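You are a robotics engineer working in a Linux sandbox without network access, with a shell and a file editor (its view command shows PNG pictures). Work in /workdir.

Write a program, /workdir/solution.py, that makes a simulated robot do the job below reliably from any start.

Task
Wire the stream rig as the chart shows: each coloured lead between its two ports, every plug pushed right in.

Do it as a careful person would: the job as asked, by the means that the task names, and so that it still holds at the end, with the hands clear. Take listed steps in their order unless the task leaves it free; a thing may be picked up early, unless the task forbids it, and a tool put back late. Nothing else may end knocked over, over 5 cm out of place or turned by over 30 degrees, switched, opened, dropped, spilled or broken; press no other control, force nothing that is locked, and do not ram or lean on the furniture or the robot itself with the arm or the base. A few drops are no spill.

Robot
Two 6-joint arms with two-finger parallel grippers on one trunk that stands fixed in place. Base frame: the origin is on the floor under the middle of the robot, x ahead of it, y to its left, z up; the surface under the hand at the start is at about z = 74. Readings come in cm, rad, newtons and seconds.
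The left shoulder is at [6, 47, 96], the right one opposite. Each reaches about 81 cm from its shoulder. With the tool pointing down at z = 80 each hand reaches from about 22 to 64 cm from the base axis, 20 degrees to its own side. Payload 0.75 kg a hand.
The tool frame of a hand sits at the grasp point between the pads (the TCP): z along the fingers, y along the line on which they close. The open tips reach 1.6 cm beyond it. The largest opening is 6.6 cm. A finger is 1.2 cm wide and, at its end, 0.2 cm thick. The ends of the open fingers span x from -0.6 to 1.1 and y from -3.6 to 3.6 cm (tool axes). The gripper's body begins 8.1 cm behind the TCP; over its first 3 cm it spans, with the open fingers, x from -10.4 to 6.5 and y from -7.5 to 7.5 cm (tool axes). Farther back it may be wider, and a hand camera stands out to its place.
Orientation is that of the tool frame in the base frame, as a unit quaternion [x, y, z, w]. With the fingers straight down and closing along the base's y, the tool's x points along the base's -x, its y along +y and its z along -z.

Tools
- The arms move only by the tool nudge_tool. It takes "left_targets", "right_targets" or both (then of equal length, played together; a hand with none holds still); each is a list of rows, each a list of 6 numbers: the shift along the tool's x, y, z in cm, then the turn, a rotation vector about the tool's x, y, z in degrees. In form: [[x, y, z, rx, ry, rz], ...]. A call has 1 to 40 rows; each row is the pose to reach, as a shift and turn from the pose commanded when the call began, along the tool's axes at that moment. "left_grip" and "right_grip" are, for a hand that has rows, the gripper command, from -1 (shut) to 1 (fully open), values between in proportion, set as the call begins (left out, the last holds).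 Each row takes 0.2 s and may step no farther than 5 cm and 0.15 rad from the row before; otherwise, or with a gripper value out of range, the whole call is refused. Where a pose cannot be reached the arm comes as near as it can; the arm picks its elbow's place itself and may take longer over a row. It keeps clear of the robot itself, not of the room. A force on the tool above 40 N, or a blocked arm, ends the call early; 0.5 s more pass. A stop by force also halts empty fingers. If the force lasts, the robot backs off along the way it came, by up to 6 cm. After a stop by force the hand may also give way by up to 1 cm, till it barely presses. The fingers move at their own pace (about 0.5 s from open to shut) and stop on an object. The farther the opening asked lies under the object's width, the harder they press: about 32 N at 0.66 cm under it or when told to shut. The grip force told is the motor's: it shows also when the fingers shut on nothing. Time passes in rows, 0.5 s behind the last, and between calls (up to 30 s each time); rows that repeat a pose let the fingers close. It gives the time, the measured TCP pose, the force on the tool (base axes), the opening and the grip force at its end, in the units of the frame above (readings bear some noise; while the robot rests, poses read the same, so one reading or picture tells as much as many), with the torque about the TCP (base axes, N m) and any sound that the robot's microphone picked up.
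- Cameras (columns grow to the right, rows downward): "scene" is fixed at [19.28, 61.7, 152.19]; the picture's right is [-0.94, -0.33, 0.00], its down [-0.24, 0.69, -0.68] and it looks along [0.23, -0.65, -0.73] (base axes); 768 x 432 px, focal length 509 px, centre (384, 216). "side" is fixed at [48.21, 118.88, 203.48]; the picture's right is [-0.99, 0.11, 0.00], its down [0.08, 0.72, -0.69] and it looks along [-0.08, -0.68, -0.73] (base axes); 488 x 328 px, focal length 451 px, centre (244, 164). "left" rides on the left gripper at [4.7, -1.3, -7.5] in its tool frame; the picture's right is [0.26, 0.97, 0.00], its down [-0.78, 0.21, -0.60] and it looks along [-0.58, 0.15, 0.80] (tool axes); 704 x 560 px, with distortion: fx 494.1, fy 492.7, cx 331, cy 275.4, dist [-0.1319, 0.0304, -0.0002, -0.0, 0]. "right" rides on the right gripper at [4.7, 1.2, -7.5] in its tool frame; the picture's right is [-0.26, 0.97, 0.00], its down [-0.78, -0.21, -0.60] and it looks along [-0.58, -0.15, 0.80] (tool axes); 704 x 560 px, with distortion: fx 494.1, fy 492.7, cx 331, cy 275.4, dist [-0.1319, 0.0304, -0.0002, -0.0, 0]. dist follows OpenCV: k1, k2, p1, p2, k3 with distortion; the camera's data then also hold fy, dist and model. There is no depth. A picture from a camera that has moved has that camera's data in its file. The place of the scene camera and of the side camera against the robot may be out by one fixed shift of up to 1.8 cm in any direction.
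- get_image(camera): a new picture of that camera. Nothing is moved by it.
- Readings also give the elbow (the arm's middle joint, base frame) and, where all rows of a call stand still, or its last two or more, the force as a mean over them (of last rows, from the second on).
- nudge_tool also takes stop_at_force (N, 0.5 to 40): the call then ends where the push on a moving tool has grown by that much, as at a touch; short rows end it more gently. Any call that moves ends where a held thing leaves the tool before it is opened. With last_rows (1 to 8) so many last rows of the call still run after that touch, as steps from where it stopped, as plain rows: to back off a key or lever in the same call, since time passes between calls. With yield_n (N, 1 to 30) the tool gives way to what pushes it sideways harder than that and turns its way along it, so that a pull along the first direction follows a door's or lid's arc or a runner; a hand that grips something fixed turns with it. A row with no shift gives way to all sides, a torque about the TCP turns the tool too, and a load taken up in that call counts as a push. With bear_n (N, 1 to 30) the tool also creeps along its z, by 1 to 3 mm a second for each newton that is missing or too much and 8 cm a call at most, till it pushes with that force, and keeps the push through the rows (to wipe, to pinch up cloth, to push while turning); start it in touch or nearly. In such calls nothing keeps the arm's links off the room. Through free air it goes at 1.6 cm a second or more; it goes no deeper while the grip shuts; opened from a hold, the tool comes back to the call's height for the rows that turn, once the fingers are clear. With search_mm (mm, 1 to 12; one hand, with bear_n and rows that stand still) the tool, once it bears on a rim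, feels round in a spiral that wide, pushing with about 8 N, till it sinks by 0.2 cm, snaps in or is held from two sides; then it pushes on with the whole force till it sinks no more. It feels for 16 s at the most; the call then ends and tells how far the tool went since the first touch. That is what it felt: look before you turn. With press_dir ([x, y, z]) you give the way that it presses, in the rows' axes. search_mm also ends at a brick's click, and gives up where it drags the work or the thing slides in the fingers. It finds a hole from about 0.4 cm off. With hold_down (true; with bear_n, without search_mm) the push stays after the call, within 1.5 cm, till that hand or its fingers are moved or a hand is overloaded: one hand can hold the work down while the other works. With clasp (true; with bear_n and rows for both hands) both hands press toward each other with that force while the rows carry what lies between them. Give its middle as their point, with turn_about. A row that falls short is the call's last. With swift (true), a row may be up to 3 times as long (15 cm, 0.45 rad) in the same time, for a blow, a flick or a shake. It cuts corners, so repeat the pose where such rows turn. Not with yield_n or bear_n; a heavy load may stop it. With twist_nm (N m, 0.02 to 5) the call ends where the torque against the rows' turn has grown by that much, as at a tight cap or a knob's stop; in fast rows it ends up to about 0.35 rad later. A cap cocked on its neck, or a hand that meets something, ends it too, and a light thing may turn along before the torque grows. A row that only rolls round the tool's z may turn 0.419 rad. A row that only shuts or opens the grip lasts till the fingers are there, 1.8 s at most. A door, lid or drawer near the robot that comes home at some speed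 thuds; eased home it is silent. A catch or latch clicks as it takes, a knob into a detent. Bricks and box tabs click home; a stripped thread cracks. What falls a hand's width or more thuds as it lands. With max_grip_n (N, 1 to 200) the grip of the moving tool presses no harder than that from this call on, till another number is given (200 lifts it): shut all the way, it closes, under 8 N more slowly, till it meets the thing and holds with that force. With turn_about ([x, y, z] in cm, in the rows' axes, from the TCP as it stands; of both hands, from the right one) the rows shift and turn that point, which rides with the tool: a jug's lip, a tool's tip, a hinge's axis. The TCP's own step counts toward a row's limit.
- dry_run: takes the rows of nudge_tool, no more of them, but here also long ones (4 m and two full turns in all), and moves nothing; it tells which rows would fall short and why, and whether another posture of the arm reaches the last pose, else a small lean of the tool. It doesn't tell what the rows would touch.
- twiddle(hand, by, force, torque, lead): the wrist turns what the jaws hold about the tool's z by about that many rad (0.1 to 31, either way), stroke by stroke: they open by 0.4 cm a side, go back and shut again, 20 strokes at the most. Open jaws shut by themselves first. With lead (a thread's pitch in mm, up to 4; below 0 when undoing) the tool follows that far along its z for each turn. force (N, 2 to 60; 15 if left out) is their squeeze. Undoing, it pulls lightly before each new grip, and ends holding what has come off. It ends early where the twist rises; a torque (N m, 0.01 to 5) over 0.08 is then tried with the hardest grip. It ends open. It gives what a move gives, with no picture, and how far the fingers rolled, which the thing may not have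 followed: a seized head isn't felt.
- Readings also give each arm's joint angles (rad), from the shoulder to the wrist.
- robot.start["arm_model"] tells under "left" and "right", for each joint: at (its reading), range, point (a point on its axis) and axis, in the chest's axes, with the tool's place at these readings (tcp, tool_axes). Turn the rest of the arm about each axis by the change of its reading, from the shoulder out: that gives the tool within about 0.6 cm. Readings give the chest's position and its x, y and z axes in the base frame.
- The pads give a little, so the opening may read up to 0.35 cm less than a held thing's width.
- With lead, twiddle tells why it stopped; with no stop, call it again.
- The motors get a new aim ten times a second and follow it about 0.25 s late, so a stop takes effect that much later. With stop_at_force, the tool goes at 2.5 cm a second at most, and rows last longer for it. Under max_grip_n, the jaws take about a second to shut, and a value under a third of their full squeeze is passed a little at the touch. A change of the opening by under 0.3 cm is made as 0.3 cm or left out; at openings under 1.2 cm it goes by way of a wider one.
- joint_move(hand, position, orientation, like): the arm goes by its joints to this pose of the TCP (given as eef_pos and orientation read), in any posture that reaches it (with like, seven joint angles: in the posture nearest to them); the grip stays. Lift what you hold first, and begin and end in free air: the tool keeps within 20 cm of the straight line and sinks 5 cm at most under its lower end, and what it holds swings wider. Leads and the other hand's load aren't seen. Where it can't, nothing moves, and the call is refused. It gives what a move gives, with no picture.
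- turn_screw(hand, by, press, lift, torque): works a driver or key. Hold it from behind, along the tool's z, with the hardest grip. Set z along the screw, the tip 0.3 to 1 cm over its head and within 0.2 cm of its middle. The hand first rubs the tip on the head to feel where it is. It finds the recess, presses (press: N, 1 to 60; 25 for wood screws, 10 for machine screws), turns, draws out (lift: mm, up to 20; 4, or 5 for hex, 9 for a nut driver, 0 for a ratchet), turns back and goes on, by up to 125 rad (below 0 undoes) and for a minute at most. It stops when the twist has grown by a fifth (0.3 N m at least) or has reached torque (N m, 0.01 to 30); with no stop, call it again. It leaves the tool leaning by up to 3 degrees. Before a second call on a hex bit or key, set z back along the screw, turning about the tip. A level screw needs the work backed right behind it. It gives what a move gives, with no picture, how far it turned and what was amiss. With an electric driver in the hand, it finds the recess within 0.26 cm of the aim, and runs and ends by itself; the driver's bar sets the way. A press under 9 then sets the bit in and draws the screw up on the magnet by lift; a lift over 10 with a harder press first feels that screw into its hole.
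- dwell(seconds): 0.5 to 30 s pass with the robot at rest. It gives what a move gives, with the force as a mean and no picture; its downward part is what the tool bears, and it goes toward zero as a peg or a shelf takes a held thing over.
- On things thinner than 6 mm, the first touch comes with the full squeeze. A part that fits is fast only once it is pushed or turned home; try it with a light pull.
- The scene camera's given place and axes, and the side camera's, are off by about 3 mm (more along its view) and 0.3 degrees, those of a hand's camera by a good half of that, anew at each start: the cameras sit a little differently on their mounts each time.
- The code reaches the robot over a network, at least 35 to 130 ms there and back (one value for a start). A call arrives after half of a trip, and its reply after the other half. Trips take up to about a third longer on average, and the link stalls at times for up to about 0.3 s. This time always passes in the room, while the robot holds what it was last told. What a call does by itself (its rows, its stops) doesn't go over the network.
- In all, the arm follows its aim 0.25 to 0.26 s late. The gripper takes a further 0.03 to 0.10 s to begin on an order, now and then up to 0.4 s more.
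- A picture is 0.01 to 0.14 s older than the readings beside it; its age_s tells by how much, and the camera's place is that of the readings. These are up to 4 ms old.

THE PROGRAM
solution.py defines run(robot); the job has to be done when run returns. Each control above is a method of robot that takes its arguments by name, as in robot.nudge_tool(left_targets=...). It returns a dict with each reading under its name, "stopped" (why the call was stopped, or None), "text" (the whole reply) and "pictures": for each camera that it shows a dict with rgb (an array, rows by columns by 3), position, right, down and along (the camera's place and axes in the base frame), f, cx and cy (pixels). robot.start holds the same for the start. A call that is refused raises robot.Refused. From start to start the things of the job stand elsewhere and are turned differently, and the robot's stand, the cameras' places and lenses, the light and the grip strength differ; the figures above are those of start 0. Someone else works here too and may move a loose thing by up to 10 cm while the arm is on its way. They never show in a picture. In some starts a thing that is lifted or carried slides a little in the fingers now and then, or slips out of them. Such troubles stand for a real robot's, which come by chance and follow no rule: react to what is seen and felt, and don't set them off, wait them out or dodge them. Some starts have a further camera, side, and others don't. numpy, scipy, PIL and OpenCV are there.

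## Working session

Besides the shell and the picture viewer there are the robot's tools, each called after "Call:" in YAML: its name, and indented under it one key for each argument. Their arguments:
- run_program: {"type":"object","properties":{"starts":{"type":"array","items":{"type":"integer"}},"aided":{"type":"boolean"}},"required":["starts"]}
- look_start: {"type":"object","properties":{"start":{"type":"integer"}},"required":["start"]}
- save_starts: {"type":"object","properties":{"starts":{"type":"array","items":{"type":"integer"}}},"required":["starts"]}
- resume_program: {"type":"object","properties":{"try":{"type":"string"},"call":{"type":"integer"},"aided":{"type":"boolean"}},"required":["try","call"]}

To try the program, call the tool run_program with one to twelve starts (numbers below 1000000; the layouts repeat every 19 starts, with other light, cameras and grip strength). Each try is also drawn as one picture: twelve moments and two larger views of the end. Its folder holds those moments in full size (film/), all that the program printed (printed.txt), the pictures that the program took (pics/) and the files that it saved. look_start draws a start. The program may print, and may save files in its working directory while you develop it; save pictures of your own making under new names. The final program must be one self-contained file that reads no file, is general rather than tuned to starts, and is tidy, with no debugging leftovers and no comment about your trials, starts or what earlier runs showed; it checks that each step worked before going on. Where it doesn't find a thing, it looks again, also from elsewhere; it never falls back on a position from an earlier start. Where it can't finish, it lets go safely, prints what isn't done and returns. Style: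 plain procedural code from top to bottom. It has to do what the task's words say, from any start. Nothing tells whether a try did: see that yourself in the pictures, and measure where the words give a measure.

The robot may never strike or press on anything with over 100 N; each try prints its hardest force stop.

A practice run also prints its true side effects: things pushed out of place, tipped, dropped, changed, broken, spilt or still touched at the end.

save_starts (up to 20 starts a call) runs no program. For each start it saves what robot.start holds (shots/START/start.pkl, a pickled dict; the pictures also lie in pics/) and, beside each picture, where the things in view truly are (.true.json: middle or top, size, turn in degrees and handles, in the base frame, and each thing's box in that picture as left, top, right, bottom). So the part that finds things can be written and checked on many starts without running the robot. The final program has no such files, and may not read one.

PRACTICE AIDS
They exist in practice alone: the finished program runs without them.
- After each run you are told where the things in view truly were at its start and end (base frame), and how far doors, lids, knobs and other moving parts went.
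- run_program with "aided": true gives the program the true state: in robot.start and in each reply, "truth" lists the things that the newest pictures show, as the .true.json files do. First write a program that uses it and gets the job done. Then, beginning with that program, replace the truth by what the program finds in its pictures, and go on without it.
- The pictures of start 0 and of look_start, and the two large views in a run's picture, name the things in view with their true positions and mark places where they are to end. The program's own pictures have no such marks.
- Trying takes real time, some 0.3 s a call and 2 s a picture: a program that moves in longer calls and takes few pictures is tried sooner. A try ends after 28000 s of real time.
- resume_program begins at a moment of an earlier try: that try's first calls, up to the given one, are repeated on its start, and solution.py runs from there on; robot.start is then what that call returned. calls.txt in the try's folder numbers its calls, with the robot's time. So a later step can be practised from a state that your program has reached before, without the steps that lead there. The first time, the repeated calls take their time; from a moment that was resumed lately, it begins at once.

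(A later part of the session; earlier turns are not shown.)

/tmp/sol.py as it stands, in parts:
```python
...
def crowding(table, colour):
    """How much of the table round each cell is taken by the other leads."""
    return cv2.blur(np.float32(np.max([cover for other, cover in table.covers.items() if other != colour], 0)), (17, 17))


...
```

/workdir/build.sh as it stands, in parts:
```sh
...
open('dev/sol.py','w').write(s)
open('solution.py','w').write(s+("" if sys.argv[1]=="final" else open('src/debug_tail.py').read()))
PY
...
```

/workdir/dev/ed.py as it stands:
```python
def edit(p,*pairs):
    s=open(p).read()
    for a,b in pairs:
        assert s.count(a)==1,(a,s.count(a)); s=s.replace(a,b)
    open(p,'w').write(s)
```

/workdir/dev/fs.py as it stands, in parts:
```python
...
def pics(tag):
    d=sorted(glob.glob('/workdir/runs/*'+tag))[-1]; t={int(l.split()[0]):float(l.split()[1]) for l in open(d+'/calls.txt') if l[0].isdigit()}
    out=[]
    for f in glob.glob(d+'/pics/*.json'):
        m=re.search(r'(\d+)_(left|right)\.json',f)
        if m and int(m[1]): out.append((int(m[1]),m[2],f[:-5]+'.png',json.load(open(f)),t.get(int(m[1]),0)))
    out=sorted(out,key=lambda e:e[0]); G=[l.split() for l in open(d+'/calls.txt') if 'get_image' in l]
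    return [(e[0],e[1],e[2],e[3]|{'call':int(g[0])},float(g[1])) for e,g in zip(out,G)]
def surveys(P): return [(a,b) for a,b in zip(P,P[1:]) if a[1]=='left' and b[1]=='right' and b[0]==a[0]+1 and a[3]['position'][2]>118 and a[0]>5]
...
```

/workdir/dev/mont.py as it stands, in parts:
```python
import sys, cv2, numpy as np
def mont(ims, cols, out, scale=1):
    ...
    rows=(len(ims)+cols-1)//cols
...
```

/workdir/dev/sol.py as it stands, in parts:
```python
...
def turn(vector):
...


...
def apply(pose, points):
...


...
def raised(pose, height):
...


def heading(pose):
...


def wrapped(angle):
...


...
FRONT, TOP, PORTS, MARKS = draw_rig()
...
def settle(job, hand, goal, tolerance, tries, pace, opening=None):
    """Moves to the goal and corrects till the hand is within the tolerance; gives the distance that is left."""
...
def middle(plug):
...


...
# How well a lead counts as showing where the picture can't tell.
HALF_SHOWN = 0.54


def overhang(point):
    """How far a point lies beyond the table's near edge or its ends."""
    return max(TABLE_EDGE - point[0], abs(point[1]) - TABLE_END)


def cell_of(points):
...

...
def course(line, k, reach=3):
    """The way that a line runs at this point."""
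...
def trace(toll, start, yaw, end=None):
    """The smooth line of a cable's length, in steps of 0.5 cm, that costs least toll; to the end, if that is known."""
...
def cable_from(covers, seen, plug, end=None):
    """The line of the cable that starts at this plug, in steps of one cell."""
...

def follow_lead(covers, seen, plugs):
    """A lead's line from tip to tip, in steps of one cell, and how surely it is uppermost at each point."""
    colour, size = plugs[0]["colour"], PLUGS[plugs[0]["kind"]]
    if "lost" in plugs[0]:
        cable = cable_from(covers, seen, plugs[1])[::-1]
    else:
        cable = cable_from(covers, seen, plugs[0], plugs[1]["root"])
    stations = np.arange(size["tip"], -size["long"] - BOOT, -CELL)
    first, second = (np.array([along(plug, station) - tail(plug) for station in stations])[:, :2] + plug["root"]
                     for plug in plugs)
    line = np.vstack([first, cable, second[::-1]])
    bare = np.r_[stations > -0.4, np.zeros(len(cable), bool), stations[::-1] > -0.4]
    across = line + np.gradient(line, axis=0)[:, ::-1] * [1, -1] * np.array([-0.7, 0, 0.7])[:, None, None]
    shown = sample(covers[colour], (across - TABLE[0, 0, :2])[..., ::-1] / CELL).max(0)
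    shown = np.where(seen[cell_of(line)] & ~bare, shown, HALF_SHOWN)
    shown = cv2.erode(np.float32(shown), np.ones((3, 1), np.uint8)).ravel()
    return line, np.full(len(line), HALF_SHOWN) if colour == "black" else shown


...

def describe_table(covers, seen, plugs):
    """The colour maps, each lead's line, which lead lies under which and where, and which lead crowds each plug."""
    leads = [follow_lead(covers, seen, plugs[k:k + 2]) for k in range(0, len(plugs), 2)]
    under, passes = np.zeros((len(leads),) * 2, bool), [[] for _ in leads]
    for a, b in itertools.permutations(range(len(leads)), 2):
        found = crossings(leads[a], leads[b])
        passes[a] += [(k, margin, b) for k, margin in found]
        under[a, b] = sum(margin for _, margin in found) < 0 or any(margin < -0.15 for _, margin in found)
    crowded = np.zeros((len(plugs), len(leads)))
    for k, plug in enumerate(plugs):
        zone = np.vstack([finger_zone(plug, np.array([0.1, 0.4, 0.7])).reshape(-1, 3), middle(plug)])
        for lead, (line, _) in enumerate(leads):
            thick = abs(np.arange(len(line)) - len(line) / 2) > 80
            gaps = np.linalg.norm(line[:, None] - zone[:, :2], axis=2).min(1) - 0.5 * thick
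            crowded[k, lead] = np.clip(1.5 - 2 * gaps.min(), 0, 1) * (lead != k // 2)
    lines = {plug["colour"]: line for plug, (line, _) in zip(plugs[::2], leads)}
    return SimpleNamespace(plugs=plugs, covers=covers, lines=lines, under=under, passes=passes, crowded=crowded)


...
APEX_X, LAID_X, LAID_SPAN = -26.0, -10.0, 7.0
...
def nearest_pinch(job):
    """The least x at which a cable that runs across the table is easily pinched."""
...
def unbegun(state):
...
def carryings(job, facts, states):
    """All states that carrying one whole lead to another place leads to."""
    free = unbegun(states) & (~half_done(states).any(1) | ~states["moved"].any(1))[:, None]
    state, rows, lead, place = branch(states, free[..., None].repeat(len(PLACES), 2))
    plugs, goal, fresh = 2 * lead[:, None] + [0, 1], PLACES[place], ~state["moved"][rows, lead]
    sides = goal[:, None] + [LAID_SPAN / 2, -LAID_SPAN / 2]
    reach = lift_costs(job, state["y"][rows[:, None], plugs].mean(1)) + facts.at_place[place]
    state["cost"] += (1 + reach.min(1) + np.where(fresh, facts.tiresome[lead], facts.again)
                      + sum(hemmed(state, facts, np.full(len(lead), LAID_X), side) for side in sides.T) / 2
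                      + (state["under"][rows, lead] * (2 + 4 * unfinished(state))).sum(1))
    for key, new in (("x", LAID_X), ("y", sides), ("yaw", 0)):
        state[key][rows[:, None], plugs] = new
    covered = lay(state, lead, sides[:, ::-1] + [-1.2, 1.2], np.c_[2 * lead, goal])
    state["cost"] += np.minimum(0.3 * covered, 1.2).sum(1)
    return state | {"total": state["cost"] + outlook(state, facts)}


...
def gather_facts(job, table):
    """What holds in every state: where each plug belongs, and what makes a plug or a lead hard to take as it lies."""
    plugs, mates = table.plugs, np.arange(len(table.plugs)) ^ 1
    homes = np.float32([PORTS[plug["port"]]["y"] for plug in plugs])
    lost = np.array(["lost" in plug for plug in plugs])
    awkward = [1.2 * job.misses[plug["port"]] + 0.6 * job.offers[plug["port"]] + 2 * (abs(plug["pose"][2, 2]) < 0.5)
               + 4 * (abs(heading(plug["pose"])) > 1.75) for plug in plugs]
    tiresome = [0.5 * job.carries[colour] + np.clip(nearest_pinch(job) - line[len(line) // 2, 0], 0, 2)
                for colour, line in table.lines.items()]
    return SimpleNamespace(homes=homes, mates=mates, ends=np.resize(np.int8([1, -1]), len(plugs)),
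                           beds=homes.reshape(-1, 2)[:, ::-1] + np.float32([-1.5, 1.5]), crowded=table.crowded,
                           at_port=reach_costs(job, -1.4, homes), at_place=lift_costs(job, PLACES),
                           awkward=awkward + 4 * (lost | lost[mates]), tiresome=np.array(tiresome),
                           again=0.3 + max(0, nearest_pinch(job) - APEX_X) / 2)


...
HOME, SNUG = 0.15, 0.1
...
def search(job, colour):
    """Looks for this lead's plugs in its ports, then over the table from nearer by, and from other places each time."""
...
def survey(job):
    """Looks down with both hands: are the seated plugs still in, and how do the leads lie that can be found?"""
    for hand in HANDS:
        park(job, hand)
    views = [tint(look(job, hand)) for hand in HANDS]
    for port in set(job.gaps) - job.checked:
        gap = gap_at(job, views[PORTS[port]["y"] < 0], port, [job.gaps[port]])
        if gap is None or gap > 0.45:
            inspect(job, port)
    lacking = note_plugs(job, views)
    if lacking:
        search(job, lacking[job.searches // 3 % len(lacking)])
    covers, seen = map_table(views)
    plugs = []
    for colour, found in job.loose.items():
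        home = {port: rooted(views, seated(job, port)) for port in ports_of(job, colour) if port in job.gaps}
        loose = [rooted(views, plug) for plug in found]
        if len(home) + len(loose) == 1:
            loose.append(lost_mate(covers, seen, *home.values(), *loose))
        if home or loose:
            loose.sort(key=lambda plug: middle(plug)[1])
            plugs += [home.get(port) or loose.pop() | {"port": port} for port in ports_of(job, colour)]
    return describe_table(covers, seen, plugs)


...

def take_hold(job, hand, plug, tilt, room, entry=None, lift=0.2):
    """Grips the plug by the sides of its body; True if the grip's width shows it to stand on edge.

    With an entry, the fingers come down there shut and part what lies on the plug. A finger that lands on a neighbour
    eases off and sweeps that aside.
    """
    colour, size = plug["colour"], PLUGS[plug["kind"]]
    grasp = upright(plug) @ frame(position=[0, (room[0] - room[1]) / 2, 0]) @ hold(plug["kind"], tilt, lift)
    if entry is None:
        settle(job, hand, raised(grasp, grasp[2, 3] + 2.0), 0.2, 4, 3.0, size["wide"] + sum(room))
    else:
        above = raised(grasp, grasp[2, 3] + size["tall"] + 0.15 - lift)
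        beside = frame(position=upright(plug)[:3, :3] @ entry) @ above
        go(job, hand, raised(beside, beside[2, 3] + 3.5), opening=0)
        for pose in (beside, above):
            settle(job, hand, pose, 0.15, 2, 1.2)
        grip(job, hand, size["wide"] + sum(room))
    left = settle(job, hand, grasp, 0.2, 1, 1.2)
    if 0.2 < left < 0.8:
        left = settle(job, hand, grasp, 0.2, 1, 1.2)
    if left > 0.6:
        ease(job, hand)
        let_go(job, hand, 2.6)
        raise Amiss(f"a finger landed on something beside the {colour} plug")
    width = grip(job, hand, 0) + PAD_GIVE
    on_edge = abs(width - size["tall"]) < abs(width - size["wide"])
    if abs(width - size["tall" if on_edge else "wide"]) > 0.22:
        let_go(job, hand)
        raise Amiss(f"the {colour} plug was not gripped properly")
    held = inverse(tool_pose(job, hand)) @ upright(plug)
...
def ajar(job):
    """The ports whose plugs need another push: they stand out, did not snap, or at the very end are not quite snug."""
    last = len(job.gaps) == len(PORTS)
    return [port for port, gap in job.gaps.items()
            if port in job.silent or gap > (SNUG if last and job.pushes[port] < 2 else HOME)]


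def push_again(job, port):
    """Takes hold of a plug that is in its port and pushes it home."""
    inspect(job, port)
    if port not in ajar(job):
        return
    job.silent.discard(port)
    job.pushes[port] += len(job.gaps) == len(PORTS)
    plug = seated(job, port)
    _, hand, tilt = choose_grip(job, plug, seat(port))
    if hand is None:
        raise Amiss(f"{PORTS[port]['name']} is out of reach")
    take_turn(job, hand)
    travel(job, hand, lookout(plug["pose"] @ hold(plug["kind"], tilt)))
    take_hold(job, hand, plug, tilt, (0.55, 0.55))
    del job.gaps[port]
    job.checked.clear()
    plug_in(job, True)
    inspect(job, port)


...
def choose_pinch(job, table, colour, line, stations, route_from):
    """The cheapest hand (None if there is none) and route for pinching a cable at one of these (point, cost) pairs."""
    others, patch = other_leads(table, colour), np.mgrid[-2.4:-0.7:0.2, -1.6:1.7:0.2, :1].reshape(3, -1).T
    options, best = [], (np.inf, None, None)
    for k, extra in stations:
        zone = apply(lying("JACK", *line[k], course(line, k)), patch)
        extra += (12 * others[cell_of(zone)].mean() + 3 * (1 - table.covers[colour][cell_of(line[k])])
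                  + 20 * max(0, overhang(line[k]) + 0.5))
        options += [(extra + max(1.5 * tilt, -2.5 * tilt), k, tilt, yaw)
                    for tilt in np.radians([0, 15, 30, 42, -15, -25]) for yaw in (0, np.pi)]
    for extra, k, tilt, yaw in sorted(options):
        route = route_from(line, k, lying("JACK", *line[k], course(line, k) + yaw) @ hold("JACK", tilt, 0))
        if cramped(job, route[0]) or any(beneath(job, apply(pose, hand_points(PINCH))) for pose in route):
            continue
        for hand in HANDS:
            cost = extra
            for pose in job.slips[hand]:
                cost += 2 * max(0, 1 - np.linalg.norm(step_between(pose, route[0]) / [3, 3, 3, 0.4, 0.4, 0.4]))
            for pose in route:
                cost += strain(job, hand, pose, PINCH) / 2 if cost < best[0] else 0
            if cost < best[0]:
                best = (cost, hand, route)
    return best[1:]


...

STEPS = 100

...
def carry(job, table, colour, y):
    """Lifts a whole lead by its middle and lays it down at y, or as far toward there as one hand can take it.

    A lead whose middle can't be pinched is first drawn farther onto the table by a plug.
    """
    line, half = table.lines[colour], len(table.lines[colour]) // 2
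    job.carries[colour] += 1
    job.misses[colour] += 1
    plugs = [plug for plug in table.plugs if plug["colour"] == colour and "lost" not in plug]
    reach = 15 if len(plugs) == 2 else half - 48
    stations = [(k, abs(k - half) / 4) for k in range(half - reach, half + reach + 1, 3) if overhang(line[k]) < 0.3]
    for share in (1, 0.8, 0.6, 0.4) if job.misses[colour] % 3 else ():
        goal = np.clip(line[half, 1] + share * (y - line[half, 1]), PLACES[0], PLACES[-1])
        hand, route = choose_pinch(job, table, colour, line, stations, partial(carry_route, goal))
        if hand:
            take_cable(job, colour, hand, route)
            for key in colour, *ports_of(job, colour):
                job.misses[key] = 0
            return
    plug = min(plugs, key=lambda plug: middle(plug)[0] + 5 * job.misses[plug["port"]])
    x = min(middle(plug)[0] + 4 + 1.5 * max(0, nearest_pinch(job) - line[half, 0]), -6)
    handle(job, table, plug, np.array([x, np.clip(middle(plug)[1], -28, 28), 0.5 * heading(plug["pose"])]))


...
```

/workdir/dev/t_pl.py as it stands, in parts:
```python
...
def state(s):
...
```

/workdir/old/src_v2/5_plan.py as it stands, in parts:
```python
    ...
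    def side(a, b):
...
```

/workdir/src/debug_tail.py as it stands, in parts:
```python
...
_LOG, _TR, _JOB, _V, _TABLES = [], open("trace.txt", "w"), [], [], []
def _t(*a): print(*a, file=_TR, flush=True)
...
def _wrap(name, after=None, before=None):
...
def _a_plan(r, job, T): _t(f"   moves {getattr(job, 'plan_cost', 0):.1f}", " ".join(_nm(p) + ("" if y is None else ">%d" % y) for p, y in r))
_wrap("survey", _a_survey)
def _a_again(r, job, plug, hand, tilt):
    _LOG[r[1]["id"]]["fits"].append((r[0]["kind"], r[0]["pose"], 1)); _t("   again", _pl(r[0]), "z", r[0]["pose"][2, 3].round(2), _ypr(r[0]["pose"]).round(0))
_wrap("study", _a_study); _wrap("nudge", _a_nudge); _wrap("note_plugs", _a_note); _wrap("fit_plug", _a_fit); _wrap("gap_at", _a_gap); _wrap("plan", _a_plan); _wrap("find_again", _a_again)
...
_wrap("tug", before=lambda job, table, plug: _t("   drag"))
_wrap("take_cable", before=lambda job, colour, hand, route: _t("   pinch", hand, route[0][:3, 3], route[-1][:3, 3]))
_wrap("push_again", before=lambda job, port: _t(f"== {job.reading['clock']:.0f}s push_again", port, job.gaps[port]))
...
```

Call:
resume_program:
  try: "046_start103"
  call: 309

```text
start 103: the program ran to its end; ended at 577 s after 66 calls; force stops 0; side effects: rig black lead a is still touched; picture: runs/047_start103/film.png
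truly, at the start (base frame, cm): blue lead middle [35.4, 29.9, 74.3]; blue plug middle [46.1, 29.5, 74.7], turned -106.0 degrees; blue plug middle [44.7, 24.6, 74.7], turned -106.0 degrees; red lead middle [34.2, 11.9, 74.3]; red plug middle [43.3, 16.7, 74.5], turned -75.0 degrees; red plug middle [44.6, 11.6, 74.5], turned -75.0 degrees; black lead middle [26.0, 2.8, 74.4]; black plug middle [34.9, 8.2, 74.6], turned -72.0 degrees; black plug middle [35.9, 3.5, 74.7], turned -70.0 degrees; purple lead middle [36.0, 3.6, 74.3]; purple plug middle [46.0, 6.7, 74.5], turned -87.0 degrees; purple plug middle [46.2, 1.5, 74.5], turned -87.0 degrees; yellow lead middle [33.9, -16.8, 74.3]; yellow plug middle [42.2, -10.3, 74.7], turned -66.0 degrees; yellow plug middle [44.3, -15.1, 74.7], turned -66.0 degrees; orange lead middle [31.6, -24.3, 74.3]
truly, at the end (base frame, cm): blue lead middle [38.8, 21.9, 76.2]; blue plug middle [47.6, 32.2, 78.0], turned -90.0 degrees; blue plug middle [47.6, 11.4, 78.0], turned -90.0 degrees; red lead middle [30.3, -27.3, 74.8]; red plug middle [40.5, -26.9, 74.8], turned -96.0 degrees; red plug middle [40.0, -30.5, 74.6], turned -92.0 degrees; black lead middle [22.1, 35.5, 92.2]; black plug middle [31.0, 35.2, 102.9], turned -85.0 degrees; black plug middle [24.9, 33.9, 76.5], turned 168.0 degrees; purple lead middle [36.2, 3.2, 74.3]; purple plug middle [46.2, 6.6, 74.5], turned -81.0 degrees; purple plug middle [46.2, 1.5, 74.5], turned -87.0 degrees; yellow lead middle [28.7, -5.0, 74.3]; yellow plug middle [38.0, -0.1, 74.7], turned -83.0 degrees; yellow plug middle [39.4, -7.4, 74.7], turned -84.0 degrees; orange lead middle [38.4, -29.9, 76.1]
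shut 0.0
drag+y 0.0
real 199s cpu 19s pics 27 rss 307
```

```bash
cd /workdir/dev && python3 rl.py 047_start103 2 0.8 - 3 26 && tail -12 ../runs/047_start103/trace.txt | cut -c1-150; python3 - <<'EOF'
import cv2,glob,numpy as np
from mont import mont
a=cv2.imread('/workdir/view/a.png'); f=sorted(glob.glob('/workdir/runs/047_start103/film/*.png'))
b=np.hstack([cv2.resize(np.uint8(255*(cv2.imread(x)/255)**.6),(640,360)) for x in (f[-3],f[-1])]); cv2.imwrite('/workdir/view/a.png',np.vstack([a,b]))
EOF
```

```text
      555.7 r travel/swing/go [-11.16 -13.72  29.3 ] [14. -1. 51.] F [-3. -5. -2.] w 6.55  
   pic 25 r find_bearings/view_from/look marks 0 False [0. 0. 0.]
      560.9 r travel/swing/go [-13.08 -19.9   42.71] [-78.  10. -36.] F [-1.  1. -3.] w 6.55  
      564.1 l travel/swing/go [-19.32  29.75   9.22] [-0.  0. -1.] F [ 1. -1.  3.] w 3.98  
      565.1 l travel/swing/go [-19.05  30.15   4.97] [-0.  0.  0.] F [ 1. -1.  2.] w 3.98  
      569.7 l  [-18.66  30.37   2.08] [0. 0. 1.] F [ 2. -0. 14.] w 3.98  
      572.3 l  [-18.02  34.27   2.13] [-0. -0.  2.] F [ 3. -8. 14.] w 3.9  
      574.9 l check/go [-18.12  34.99  29.61] [0. 0. 1.] F [-0. -0. -4.] w 3.98  
      575.9 l check/grip [-18.14  35.07  29.72] [0. 0. 1.] F [0. 0. 0.] w 0.0  
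   pic 26 l check/look marks 5 True [-0.01  0.01 -0.02]
      577.2 l check/grip [-18.13  34.99  29.79] [ 0. -0.  1.] F [-1.  1. -4.] w 4.02  
rig [48.83 -3.23 74.03] -0.00011944061598773452 gaps {}
```

View /workdir/view/a.png

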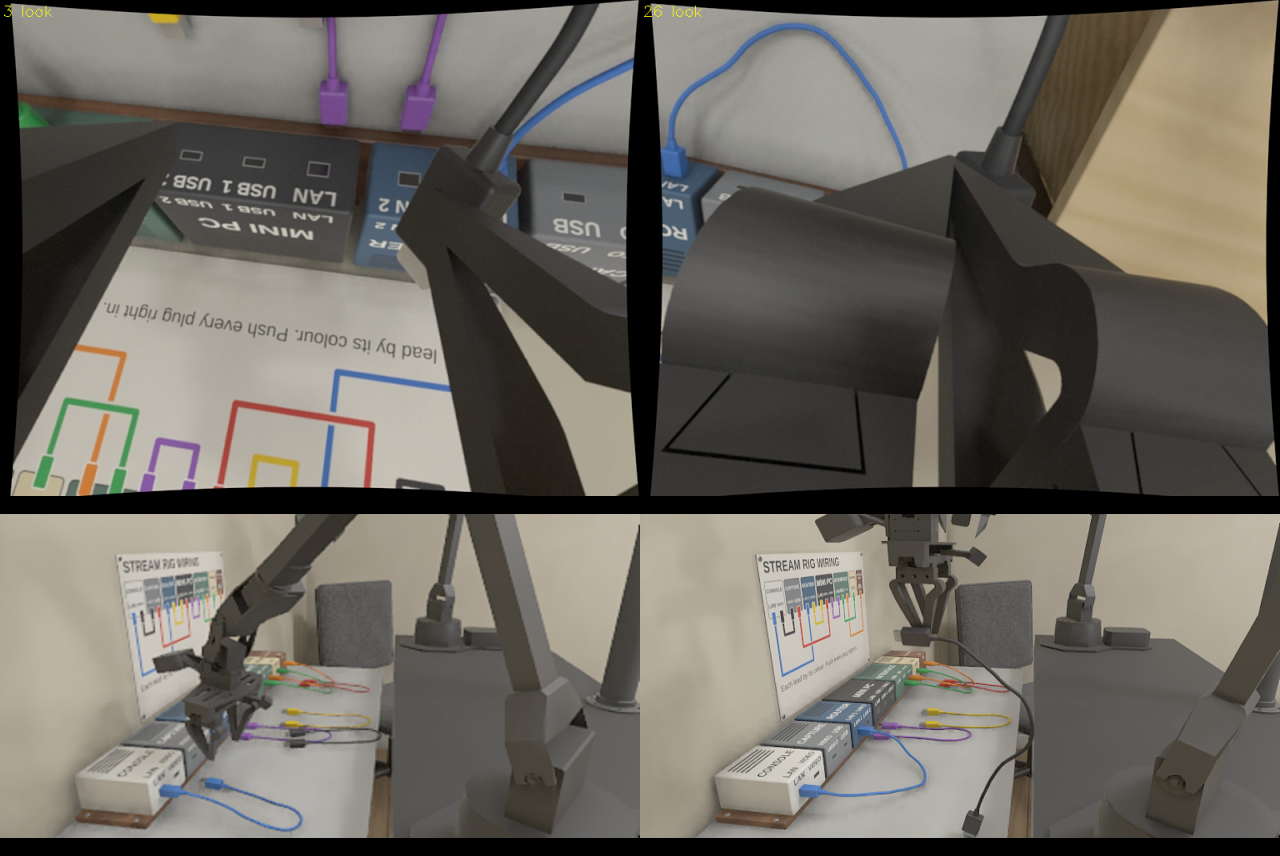

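```bash
cd /workdir/dev && python3 - <<'EOF'
from fs import *
S=surveys(pics('046_start103')); ims=[]
for k in range(33,57):
    a=S[k][0]; im=np.uint8(255*(cv2.imread(a[2])[:,150:]/255)**.6); cv2.putText(im,f"#{k} c{a[3]['call']} {int(a[4])}s",(5,35),0,1.3,(0,255,255),3); ims.append(im)
mont(ims,8,'/workdir/view/a.png',.36)
EOF
```

```text
(no output)
```

View /workdir/view/a.png

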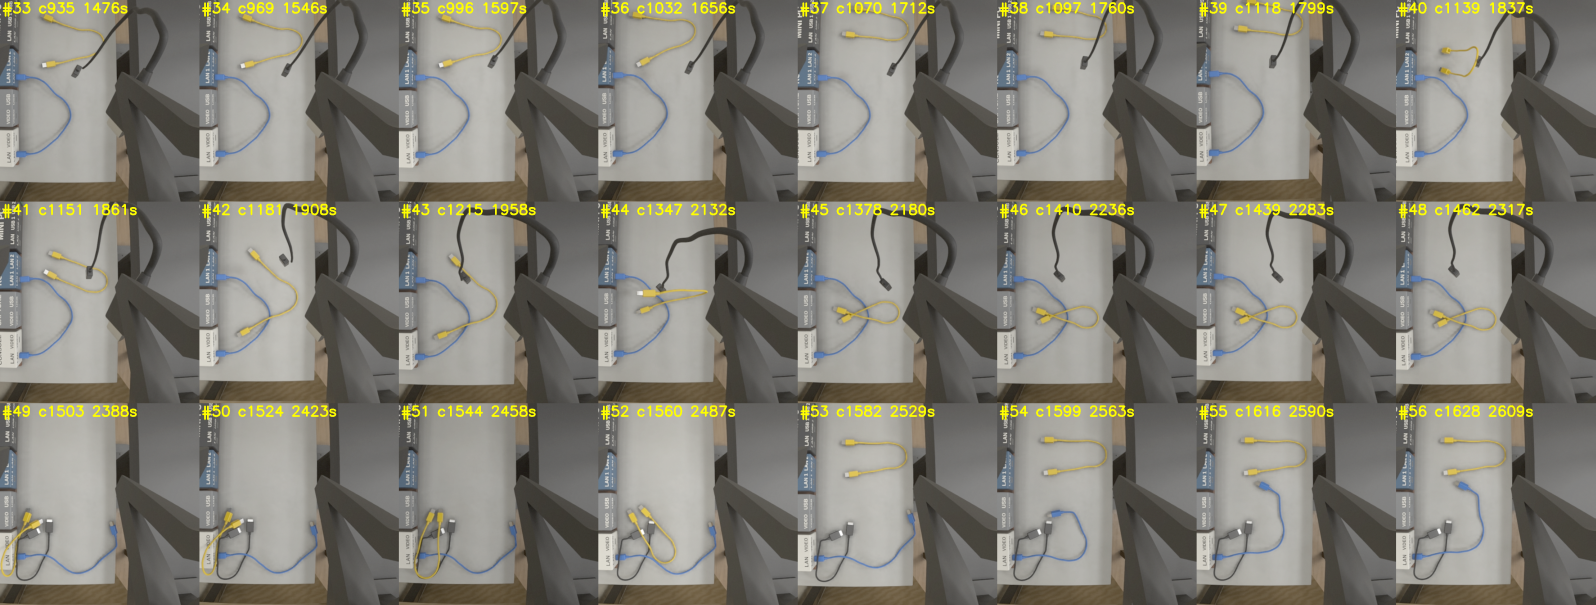

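```bash
cd /workdir && cat > solution.py <<'EOF'
import cv2, numpy as np
def run(robot):
    r = robot.start; ims = []
    print(r["left_eef_pos"], r["left_contact_force"], r["left_width"])
    ims.append(robot.get_image(camera="left")["pictures"]["left"]["rgb"])
    r = robot.nudge_tool(left_targets=[[0, 0, -k, 0, 0, 0] for k in (1, 2, 3, 4, 5)]); print(r["left_eef_pos"], r["left_contact_force"], r["left_width"])
    ims.append(robot.get_image(camera="left")["pictures"]["left"]["rgb"])
    cv2.imwrite("both.png", np.uint8(255 * (np.hstack(ims)[..., ::-1] / 255) ** .6))
EOF
```

```text
(no output)
```

Call:
resume_program:
  try: "046_start103"
  call: 304

```text
start 103: the program ran to its end; ended at 451 s after 3 calls; force stops 0; side effects: rig black lead a is still touched; picture: runs/048_start103/film.png
truly, at the start (base frame, cm): blue lead middle [35.4, 29.9, 74.3]; blue plug middle [46.1, 29.5, 74.7], turned -106.0 degrees; blue plug middle [44.7, 24.6, 74.7], turned -106.0 degrees; red lead middle [34.2, 11.9, 74.3]; red plug middle [43.3, 16.7, 74.5], turned -75.0 degrees; red plug middle [44.6, 11.6, 74.5], turned -75.0 degrees; black lead middle [26.0, 2.8, 74.4]; black plug middle [34.9, 8.2, 74.6], turned -72.0 degrees; black plug middle [35.9, 3.5, 74.7], turned -70.0 degrees; purple lead middle [36.0, 3.6, 74.3]; purple plug middle [46.0, 6.7, 74.5], turned -87.0 degrees; purple plug middle [46.2, 1.5, 74.5], turned -87.0 degrees; yellow lead middle [33.9, -16.8, 74.3]; yellow plug middle [42.2, -10.3, 74.7], turned -66.0 degrees; yellow plug middle [44.3, -15.1, 74.7], turned -66.0 degrees; orange lead middle [31.6, -24.3, 74.3]
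truly, at the end (base frame, cm): blue lead middle [38.8, 21.8, 76.0]; blue plug middle [47.6, 32.2, 78.0], turned -90.0 degrees; blue plug middle [47.6, 11.4, 78.0], turned -90.0 degrees; red lead middle [30.3, -27.3, 74.8]; red plug middle [40.5, -26.9, 74.8], turned -96.0 degrees; red plug middle [40.0, -30.5, 74.6], turned -92.0 degrees; black lead middle [27.6, 20.4, 76.2]; black plug middle [36.1, 23.7, 78.7], turned -80.0 degrees; black plug middle [38.3, 21.0, 74.9], turned -79.0 degrees; purple lead middle [36.0, 3.6, 74.3]; purple plug middle [46.0, 6.7, 74.5], turned -87.0 degrees; purple plug middle [46.2, 1.5, 74.5], turned -87.0 degrees; yellow lead middle [28.7, -5.0, 74.3]; yellow plug middle [38.0, -0.1, 74.7], turned -83.0 degrees; yellow plug middle [39.4, -7.4, 74.7], turned -84.0 degrees; orange lead middle [38.4, -29.9, 76.1]
[38.36, 20.42, 77.07] [-4.2, -1.1, 14.7] 3.24
[37.16, 20.83, 80.12] [4.6, -4.3, -4.6] 3.28
```

View /workdir/runs/048_start103/both.png

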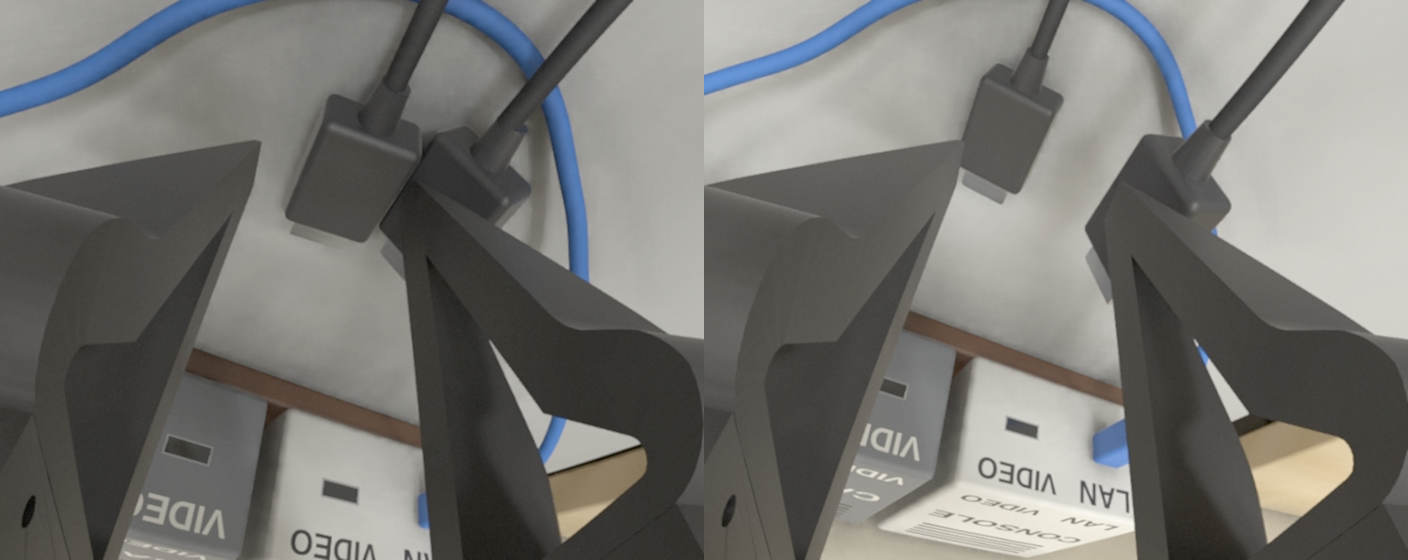

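```bash
cd /workdir && cat > solution.py <<'EOF'
import cv2, numpy as np
from scipy.spatial.transform import Rotation
def run(robot):
    r = robot.start; ims = []
    print(r["left_eef_pos"], r["left_contact_force"], r["left_width"])
    down = Rotation.from_quat(r["left_orientation"]).inv().apply([0, 0, -1])
    def move(d, n):
        r = robot.nudge_tool(left_targets=[[*(down * d * k / n), 0, 0, 0] for k in range(1, n + 1)]); print(d, r["left_eef_pos"], r["left_contact_force"])
    at = 0
    for depth in (0.7, 1.2, 1.6, 2.0, 2.5, 3.0):
        move(depth - at, 2 * round(depth - at + .5)); move(-3, 3); at = depth - 3
        ims.append(cv2.resize(robot.get_image(camera="left")["pictures"]["left"]["rgb"][:350, 150:650], None, fx=.6, fy=.6))
    cv2.imwrite("both.png", np.uint8(255 * (np.vstack([np.hstack(ims[:3]), np.hstack(ims[3:])])[..., ::-1] / 255) ** .6))
EOF
```

```text
(no output)
```

Call:
resume_program:
  try: "046_start103"
  call: 303

```text
start 103: the program ran to its end; ended at 469 s after 18 calls; force stops 1, the hardest at 40 N; side effects: rig black lead a is still touched; picture: runs/049_start103/film.png
truly, at the start (base frame, cm): blue lead middle [35.4, 29.9, 74.3]; blue plug middle [46.1, 29.5, 74.7], turned -106.0 degrees; blue plug middle [44.7, 24.6, 74.7], turned -106.0 degrees; red lead middle [34.2, 11.9, 74.3]; red plug middle [43.3, 16.7, 74.5], turned -75.0 degrees; red plug middle [44.6, 11.6, 74.5], turned -75.0 degrees; black lead middle [26.0, 2.8, 74.4]; black plug middle [34.9, 8.2, 74.6], turned -72.0 degrees; black plug middle [35.9, 3.5, 74.7], turned -70.0 degrees; purple lead middle [36.0, 3.6, 74.3]; purple plug middle [46.0, 6.7, 74.5], turned -87.0 degrees; purple plug middle [46.2, 1.5, 74.5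], turned -87.0 degrees; yellow lead middle [33.9, -16.8, 74.3]; yellow plug middle [42.2, -10.3, 74.7], turned -66.0 degrees; yellow plug middle [44.3, -15.1, 74.7], turned -66.0 degrees; orange lead middle [31.6, -24.3, 74.3]
truly, at the end (base frame, cm): blue lead middle [38.8, 21.8, 76.1]; blue plug middle [47.6, 32.2, 78.0], turned -90.0 degrees; blue plug middle [47.6, 11.4, 78.0], turned -90.0 degrees; red lead middle [30.3, -27.3, 74.8]; red plug middle [40.5, -26.9, 74.8], turned -96.0 degrees; red plug middle [40.0, -30.5, 74.6], turned -92.0 degrees; black lead middle [28.2, 20.8, 75.9]; black plug middle [37.3, 24.1, 77.5], turned -79.0 degrees; black plug middle [38.4, 21.2, 74.7], turned -78.0 degrees; purple lead middle [36.0, 3.6, 74.3]; purple plug middle [46.0, 6.7, 74.5], turned -87.0 degrees; purple plug middle [46.2, 1.5, 74.5], turned -87.0 degrees; yellow lead middle [28.7, -5.0, 74.3]; yellow plug middle [38.0, -0.1, 74.7], turned -83.0 degrees; yellow plug middle [39.4, -7.4, 74.7], turned -84.0 degrees; orange lead middle [38.4, -29.9, 76.1]
[38.17, 21.29, 78.05] [-3.8, 3.9, 1.5] 3.28
0.7 [38.19, 21.26, 77.35] [-3.4, 3.6, 2.5]
-3 [38.04, 21.57, 79.28] [-1.2, 0.5, -4.9]
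3.5 [38.46, 21.19, 77.06] [-3.1, 2.5, 5.7]
-3 [38.21, 21.45, 78.96] [2.7, -2.3, -3.8]
3.4000000000000004 [38.53, 21.11, 77.03] [-5.1, 3.9, 12.8]
-3 [38.31, 21.4, 78.65] [4.0, -4.7, -4.3]
3.4 [38.51, 21.0, 77.08] [-8.1, 6.9, 24.7]
-3 [38.2, 21.45, 78.28] [2.2, -1.9, -4.6]
3.5 [38.59, 20.04, 76.66] [-4.5, 0.3, 22.4]
-3 [38.52, 21.15, 77.7] [5.2, -4.2, -4.9]
3.5 [38.77, 20.87, 76.65] [-2.1, 1.8, 7.5]
-3 [38.52, 21.11, 78.98] [1.8, -1.1, -4.6]
```

View /workdir/runs/049_start103/both.png

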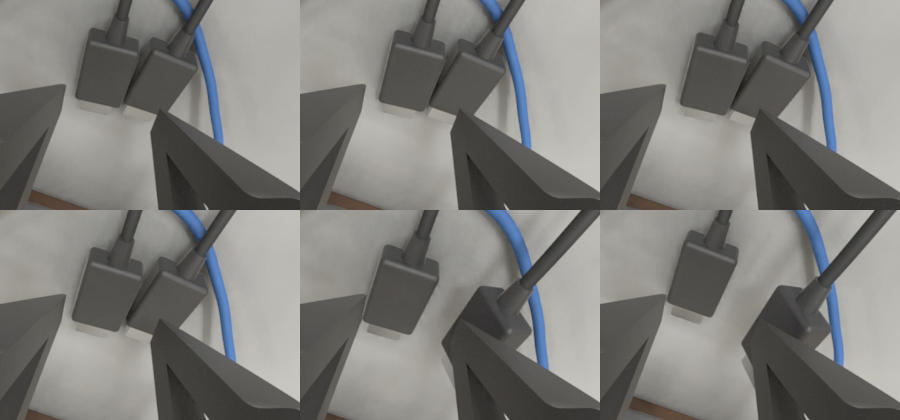

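```bash
cd /workdir/dev && python3 - <<'EOF'
import glob,re,numpy as np
ok=[];rooms=[]
for f in glob.glob('../runs/04[345]*/trace.txt'):
    txt=open(f).read()
    for b in txt.split('   take ')[1:]:
        L=b.split('\n'); room=np.array(re.search(r'\[([^\]]*)\]',L[0])[1].split(),float); n=1
        while 'take_hold' in L[n] or 'let_go' in L[n]: n+=1
        landed='finger landed' in L[n]
        rooms.append((room.min(),landed,'gripped prop' in L[n]))
        g=[k for k in range(1,n) if 'take_hold/grip' in L[k]]
        if g and not landed: ok.append(float(re.search(r'F \[([^\]]*)\]',L[g[-1]-1])[1].split()[2]))
print(len(ok),np.percentile(ok,[1,10,50,90,97,99,100]))
R=np.array(rooms)
for lo,hi in ((0,.46),(.46,.6),(.6,1)):
    m=(R[:,0]>=lo)&(R[:,0]<hi); print(lo,hi,m.sum(),R[m,1].sum(),R[m,2].sum())
EOF
```

```text
386 [-5.    2.    3.    4.    7.   10.15 23.  ]
0 0.46 44 8.0 0.0
0.46 0.6 31 1.0 0.0
0.6 1 329 9.0 0.0
```

```bash
cd /workdir && PYTHONPATH=dev python3 - <<'PY'
from ed import edit
edit('src/6_job.py',
("""    left = settle(job, hand, grasp, 0.2, 1, 1.2)
    if 0.2 < left < 0.8:
        left = settle(job, hand, grasp, 0.2, 1, 1.2)
    if left > 0.6:
""","""    if lower(job, hand, grasp) > 0.6:
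"""),
("""def take_hold(job,""",'''def lower(job, hand, grasp):
    """Comes down to the grasp in short steps, but no farther once a finger bears on something; gives what is left."""
    for height in (1.0, 0.5, 0, 0):
        left = height + settle(job, hand, raised(grasp, grasp[2, 3] + height), 0.2, 1, 0.6)
        if job.reading[f"{hand}_contact_force"][2] > 9 or not height and not 0.2 < left < 0.8:
            break
    return left


def take_hold(job,'''),
('''    """The ports whose plugs need another push: they stand out, did not snap, or at the very end are not quite snug."""
    last = len(job.gaps) == len(PORTS)
    return [port for port, gap in job.gaps.items()
            if port in job.silent or gap > (SNUG if last and job.pushes[port] < 2 else HOME)]
''','''    """The ports whose plugs need another push: they stand out, did not snap, or at the very end are not quite snug.

    After two pushes a plug waits for its next one till more of the rig is wired.
    """
    last, pushes = len(job.gaps) == len(PORTS), {port: job.pushes[port, len(job.gaps)] for port in job.gaps}
    return [port for port in sorted(pushes, key=pushes.get) if (last or pushes[port] < 2)
            and (port in job.silent or job.gaps[port] > (SNUG if last and pushes[port] < 2 else HOME))]
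'''),
("""    job.pushes[port] += len(job.gaps) == len(PORTS)
""","""    job.pushes[port, len(job.gaps)] += 1
"""),
("""    take_hold(job, hand, plug, tilt, (0.55, 0.55))
""","""    take_hold(job, hand, plug, tilt, (0.55, 0.55), lift=0.2 if job.pushes[port, len(job.gaps)] % 2 else 0.5)
"""),
("""            loose.sort(key=lambda plug: middle(plug)[1])
""","""            loose.sort(key=lambda plug: middle(plug)[1])
            if len(found) == 2 and crossed(covers, seen, *loose):
                loose.reverse()
"""),
("STEPS = 100","STEPS = 140"),
("""        extra += (12 * others[cell_of(zone)].mean() + 3 * (1 - table.covers[colour][cell_of(line[k])])
                  + 20 * max(0, overhang(line[k]) + 0.5))
""","""        extra += (12 * others[cell_of(zone)].mean() + 3 * (1 - table.covers[colour][cell_of(line[k])])
                  + 20 * max(0, overhang(line[k]) + 0.5) + 10 * intrusions(table.lines, colour, line, k).max())
"""),
("""    A lead whose middle can't be pinched is first drawn farther onto the table by a plug.
""","""    A lead whose middle can't be pinched, or only together with another, is first drawn forward by a plug.
"""),
("""    reach = 15 if len(plugs) == 2 else half - 48
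    stations = [(k, abs(k - half) / 4) for k in range(half - reach, half + reach + 1, 3) if overhang(line[k]) < 0.3]
""","""    reach = OFF_MIDDLE if len(plugs) == 2 else half - 48
    stations = [(k, abs(k - half) / 4) for k in range(half - reach, half + reach + 1, 3) if overhang(line[k]) < 0.3]
    if len(plugs) == 2 and job.misses[colour] % 3 == 1:
        stations = [(k, cost) for k, cost in stations if intrusions(table.lines, colour, line, k).max() < 0.6]
"""),
("""    plug = min(plugs, key=lambda plug: middle(plug)[0] + 5 * job.misses[plug["port"]])
""","""    crowding = {plug["port"]: row.sum() for plug, row in zip(table.plugs, table.crowded)}
    plug = min(plugs, key=lambda plug: middle(plug)[0] + 5 * job.misses[plug["port"]] + 3 * crowding[plug["port"]])
"""),
)
edit('src/4_table.py',
("""def overhang(point):""","""# How many cells from its middle a lead may be pinched to carry it.
OFF_MIDDLE = 24


def overhang(point):"""),
("""HALF_SHOWN = 0.54


# How many""","""HALF_SHOWN = 0.54
# How many"""),
('''def follow_lead(''','''def crossed(covers, seen, right, left):
    """Whether the cable between these two plugs crosses itself, so that each plug lies on the other's side."""
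    if np.linalg.norm(middle(left) - middle(right)) > 9:
        return False
    cable = cable_from(covers, seen, left, right["root"])
    courses = [heading(left["pose"]) + np.pi, *(course(cable, k) for k in range(3, len(cable) - 3, 3)),
               heading(right["pose"])]
    return wrapped(np.diff(courses)).sum() < -3.4


def follow_lead('''),
('''def describe_table(covers, seen, plugs):
    """The colour maps, each lead's line, which lead lies under which and where, and which lead crowds each plug."""
''','''def intrusions(lines, colour, line, k):
    """How surely each of the other leads would come between fingers that pinch this line at this point, from 0 to 1."""
    axes = turn([0, 0, course(line, k)])[:2, :2] * [1.15, 1]
    rooms = np.array([abs((other - line[k]) @ axes).max(1).min() for other in lines.values()])
    return np.clip((1.6 - rooms) / 0.7, 0, 1) * [other != colour for other in lines]


def describe_table(covers, seen, plugs):
    """The colour maps, each lead's line, which lead lies under which and where, and which crowds a plug or a middle."""
'''),
("""    return SimpleNamespace(plugs=plugs, covers=covers, lines=lines, under=under, passes=passes, crowded=crowded)
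""","""    pinned = [np.min([intrusions(lines, colour, line, len(line) // 2 + k) + max(0, abs(k) - 9) / 40
                      for k in range(-OFF_MIDDLE, OFF_MIDDLE + 1, 3)], 0) for colour, line in lines.items()]
    return SimpleNamespace(plugs=plugs, covers=covers, lines=lines, under=under, passes=passes, crowded=crowded,
                           pinned=np.array(pinned))
"""),
)
edit('src/5_plan.py',
("""    state["cost"] += (1 + reach.min(1) + np.where(fresh, facts.tiresome[lead], facts.again)
""","""    bends = np.where(state["moved"], (state["y"][:, ::2] + state["y"][:, 1::2]) / 2, facts.bends)
    stacked = (abs(bends - goal[:, None]) < 4.8) & unbegun(state) & (np.arange(bends.shape[1]) != lead[:, None])
    tiresome = facts.tiresome[lead] + 3 * (facts.pinned[lead] * ~state["moved"]).sum(1)
    state["cost"] += (1 + reach.min(1) + np.where(fresh, tiresome, facts.again) + 2.5 * stacked.sum(1)
"""),
("""    tiresome = [0.5 * job.carries[colour] + np.clip(nearest_pinch(job) - line[len(line) // 2, 0], 0, 2)
                for colour, line in table.lines.items()]
""","""    x, y = np.transpose([line[len(line) // 2] for line in table.lines.values()])
    tiresome = [0.5 * job.carries[colour] for colour in table.lines] + np.clip(nearest_pinch(job) - x, 0, 2)
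"""),
("""tiresome=np.array(tiresome),
                           again=0.3 + max(0, nearest_pinch(job) - APEX_X) / 2)
""","""tiresome=tiresome, pinned=table.pinned,
                           again=0.3 + max(0, nearest_pinch(job) - APEX_X) / 2,
                           bends=np.where(abs(x - APEX_X) < 2.5, y, np.inf))
"""),
)
edit('src/debug_tail.py',
("""_wrap("survey", _a_survey)
""","""_wrap("survey", _a_survey)
_wrap("crossed", lambda r, c, s, a, b: r and _t("   CROSSED", a["colour"]))
"""),
("""_t("   pinch", hand, route[0][:3, 3], route[-1][:3, 3]))""","""_t("   pinch", hand, route[0][:3, 3], route[-1][:3, 3], "off", np.linalg.norm(_TABLES[-1]["lines"][colour] - route[0][:2, 3], axis=1).argmin() - len(_TABLES[-1]["lines"][colour]) // 2))"""),
)
PY
./build.sh dbg; awk 'length>120{print FILENAME": "FNR}' dev/sol.py; cat dev/t_pl2.py | head -40; cat dev/sq.py
```

```text
import sys,glob,pickle,time,re; sys.path.insert(0,'.')
from sol import *
WIR='blue black black red blue yellow yellow red purple purple green orange green orange'.split()
nm=lambda p:('K' if p['colour']=='black' else p['colour'][0].upper())+'lr'[p['port']!=WIR.index(p['colour'])]
def jobfor(t): return SimpleNamespace(arms=t['arms'],errors=t['errors'],gaps=t['gaps'],misses=Counter(),carries=Counter(),offers=Counter(),unhooked=Counter())
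def show(tag,t):
    T=SimpleNamespace(**t); job=jobfor(t); t0=time.time(); mv=plan(job,T); cs=[nm(p)[0] for p in T.plugs[::2]]
    print(tag,'%.0fs %.1f'%(time.time()-t0,job.plan_cost),' '.join(f"{nm(p)[0]}{(middle(p)[1]+middle(q)[1])/2:.0f}" for p,q in sorted(zip(T.plugs[::2],T.plugs[1::2]),key=lambda p:-middle(p[0])[1])),*[f"{cs[a]}<{cs[b]}" for a,b in zip(*np.nonzero(T.under))],'|',' '.join(nm(p) if y is None else nm(p)[0]+'>%d'%y for p,y in mv),flush=True)
if __name__=='__main__':
    if len(sys.argv)>1:
        for a in sys.argv[1:]:
            tag,ks=a.split(':'); T=pickle.load(open(sorted(glob.glob('/workdir/runs/*'+tag))[-1]+'/tables.pkl','rb'))
            for k in ks.split(','): show(tag+':'+k,T[int(k)])
    else:
        best={}
        for d in sorted(glob.glob('/workdir/runs/0[2-9]*_start*')):
            try: T=pickle.load(open(d+'/tables.pkl','rb'))
            except: continue
            if T and 'arms' in T[0] and not T[0]['gaps'] and len(T[0]['plugs'])==14: best[int(d.split('start')[1])%19]=T[0]
        for s in sorted(best): show('L%d'%s,best[s])
import sys,re,glob,subprocess,os
# short summary: only steps with trouble
for d in sorted(glob.glob(f'/workdir/runs/{sys.argv[1]}_start*'),key=lambda d:int(d.split('start')[1])):
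    tag=os.path.basename(d); L=subprocess.run(['python3','sm.py',tag],capture_output=True,text=True,env=os.environ|{'N':'200'}).stdout.split('\n')[1:-1]
    bad=[l for l in L if re.search(r'\[|<[a-z]|DRAG|UNHOOK|lost|lack|put|gap|far|push_again| - - ',l)]
    print('##',tag,'layout',int(tag.split('start')[1])%19,'steps',len(L),'carries',sum('>' in l.split()[2] for l in L if len(l.split())>2),open(d+'/printed.txt').read().strip().split('\n')[-2][:60])
    for l in bad[:int(os.environ.get('M',12))]: print('  ',l[:140])
```

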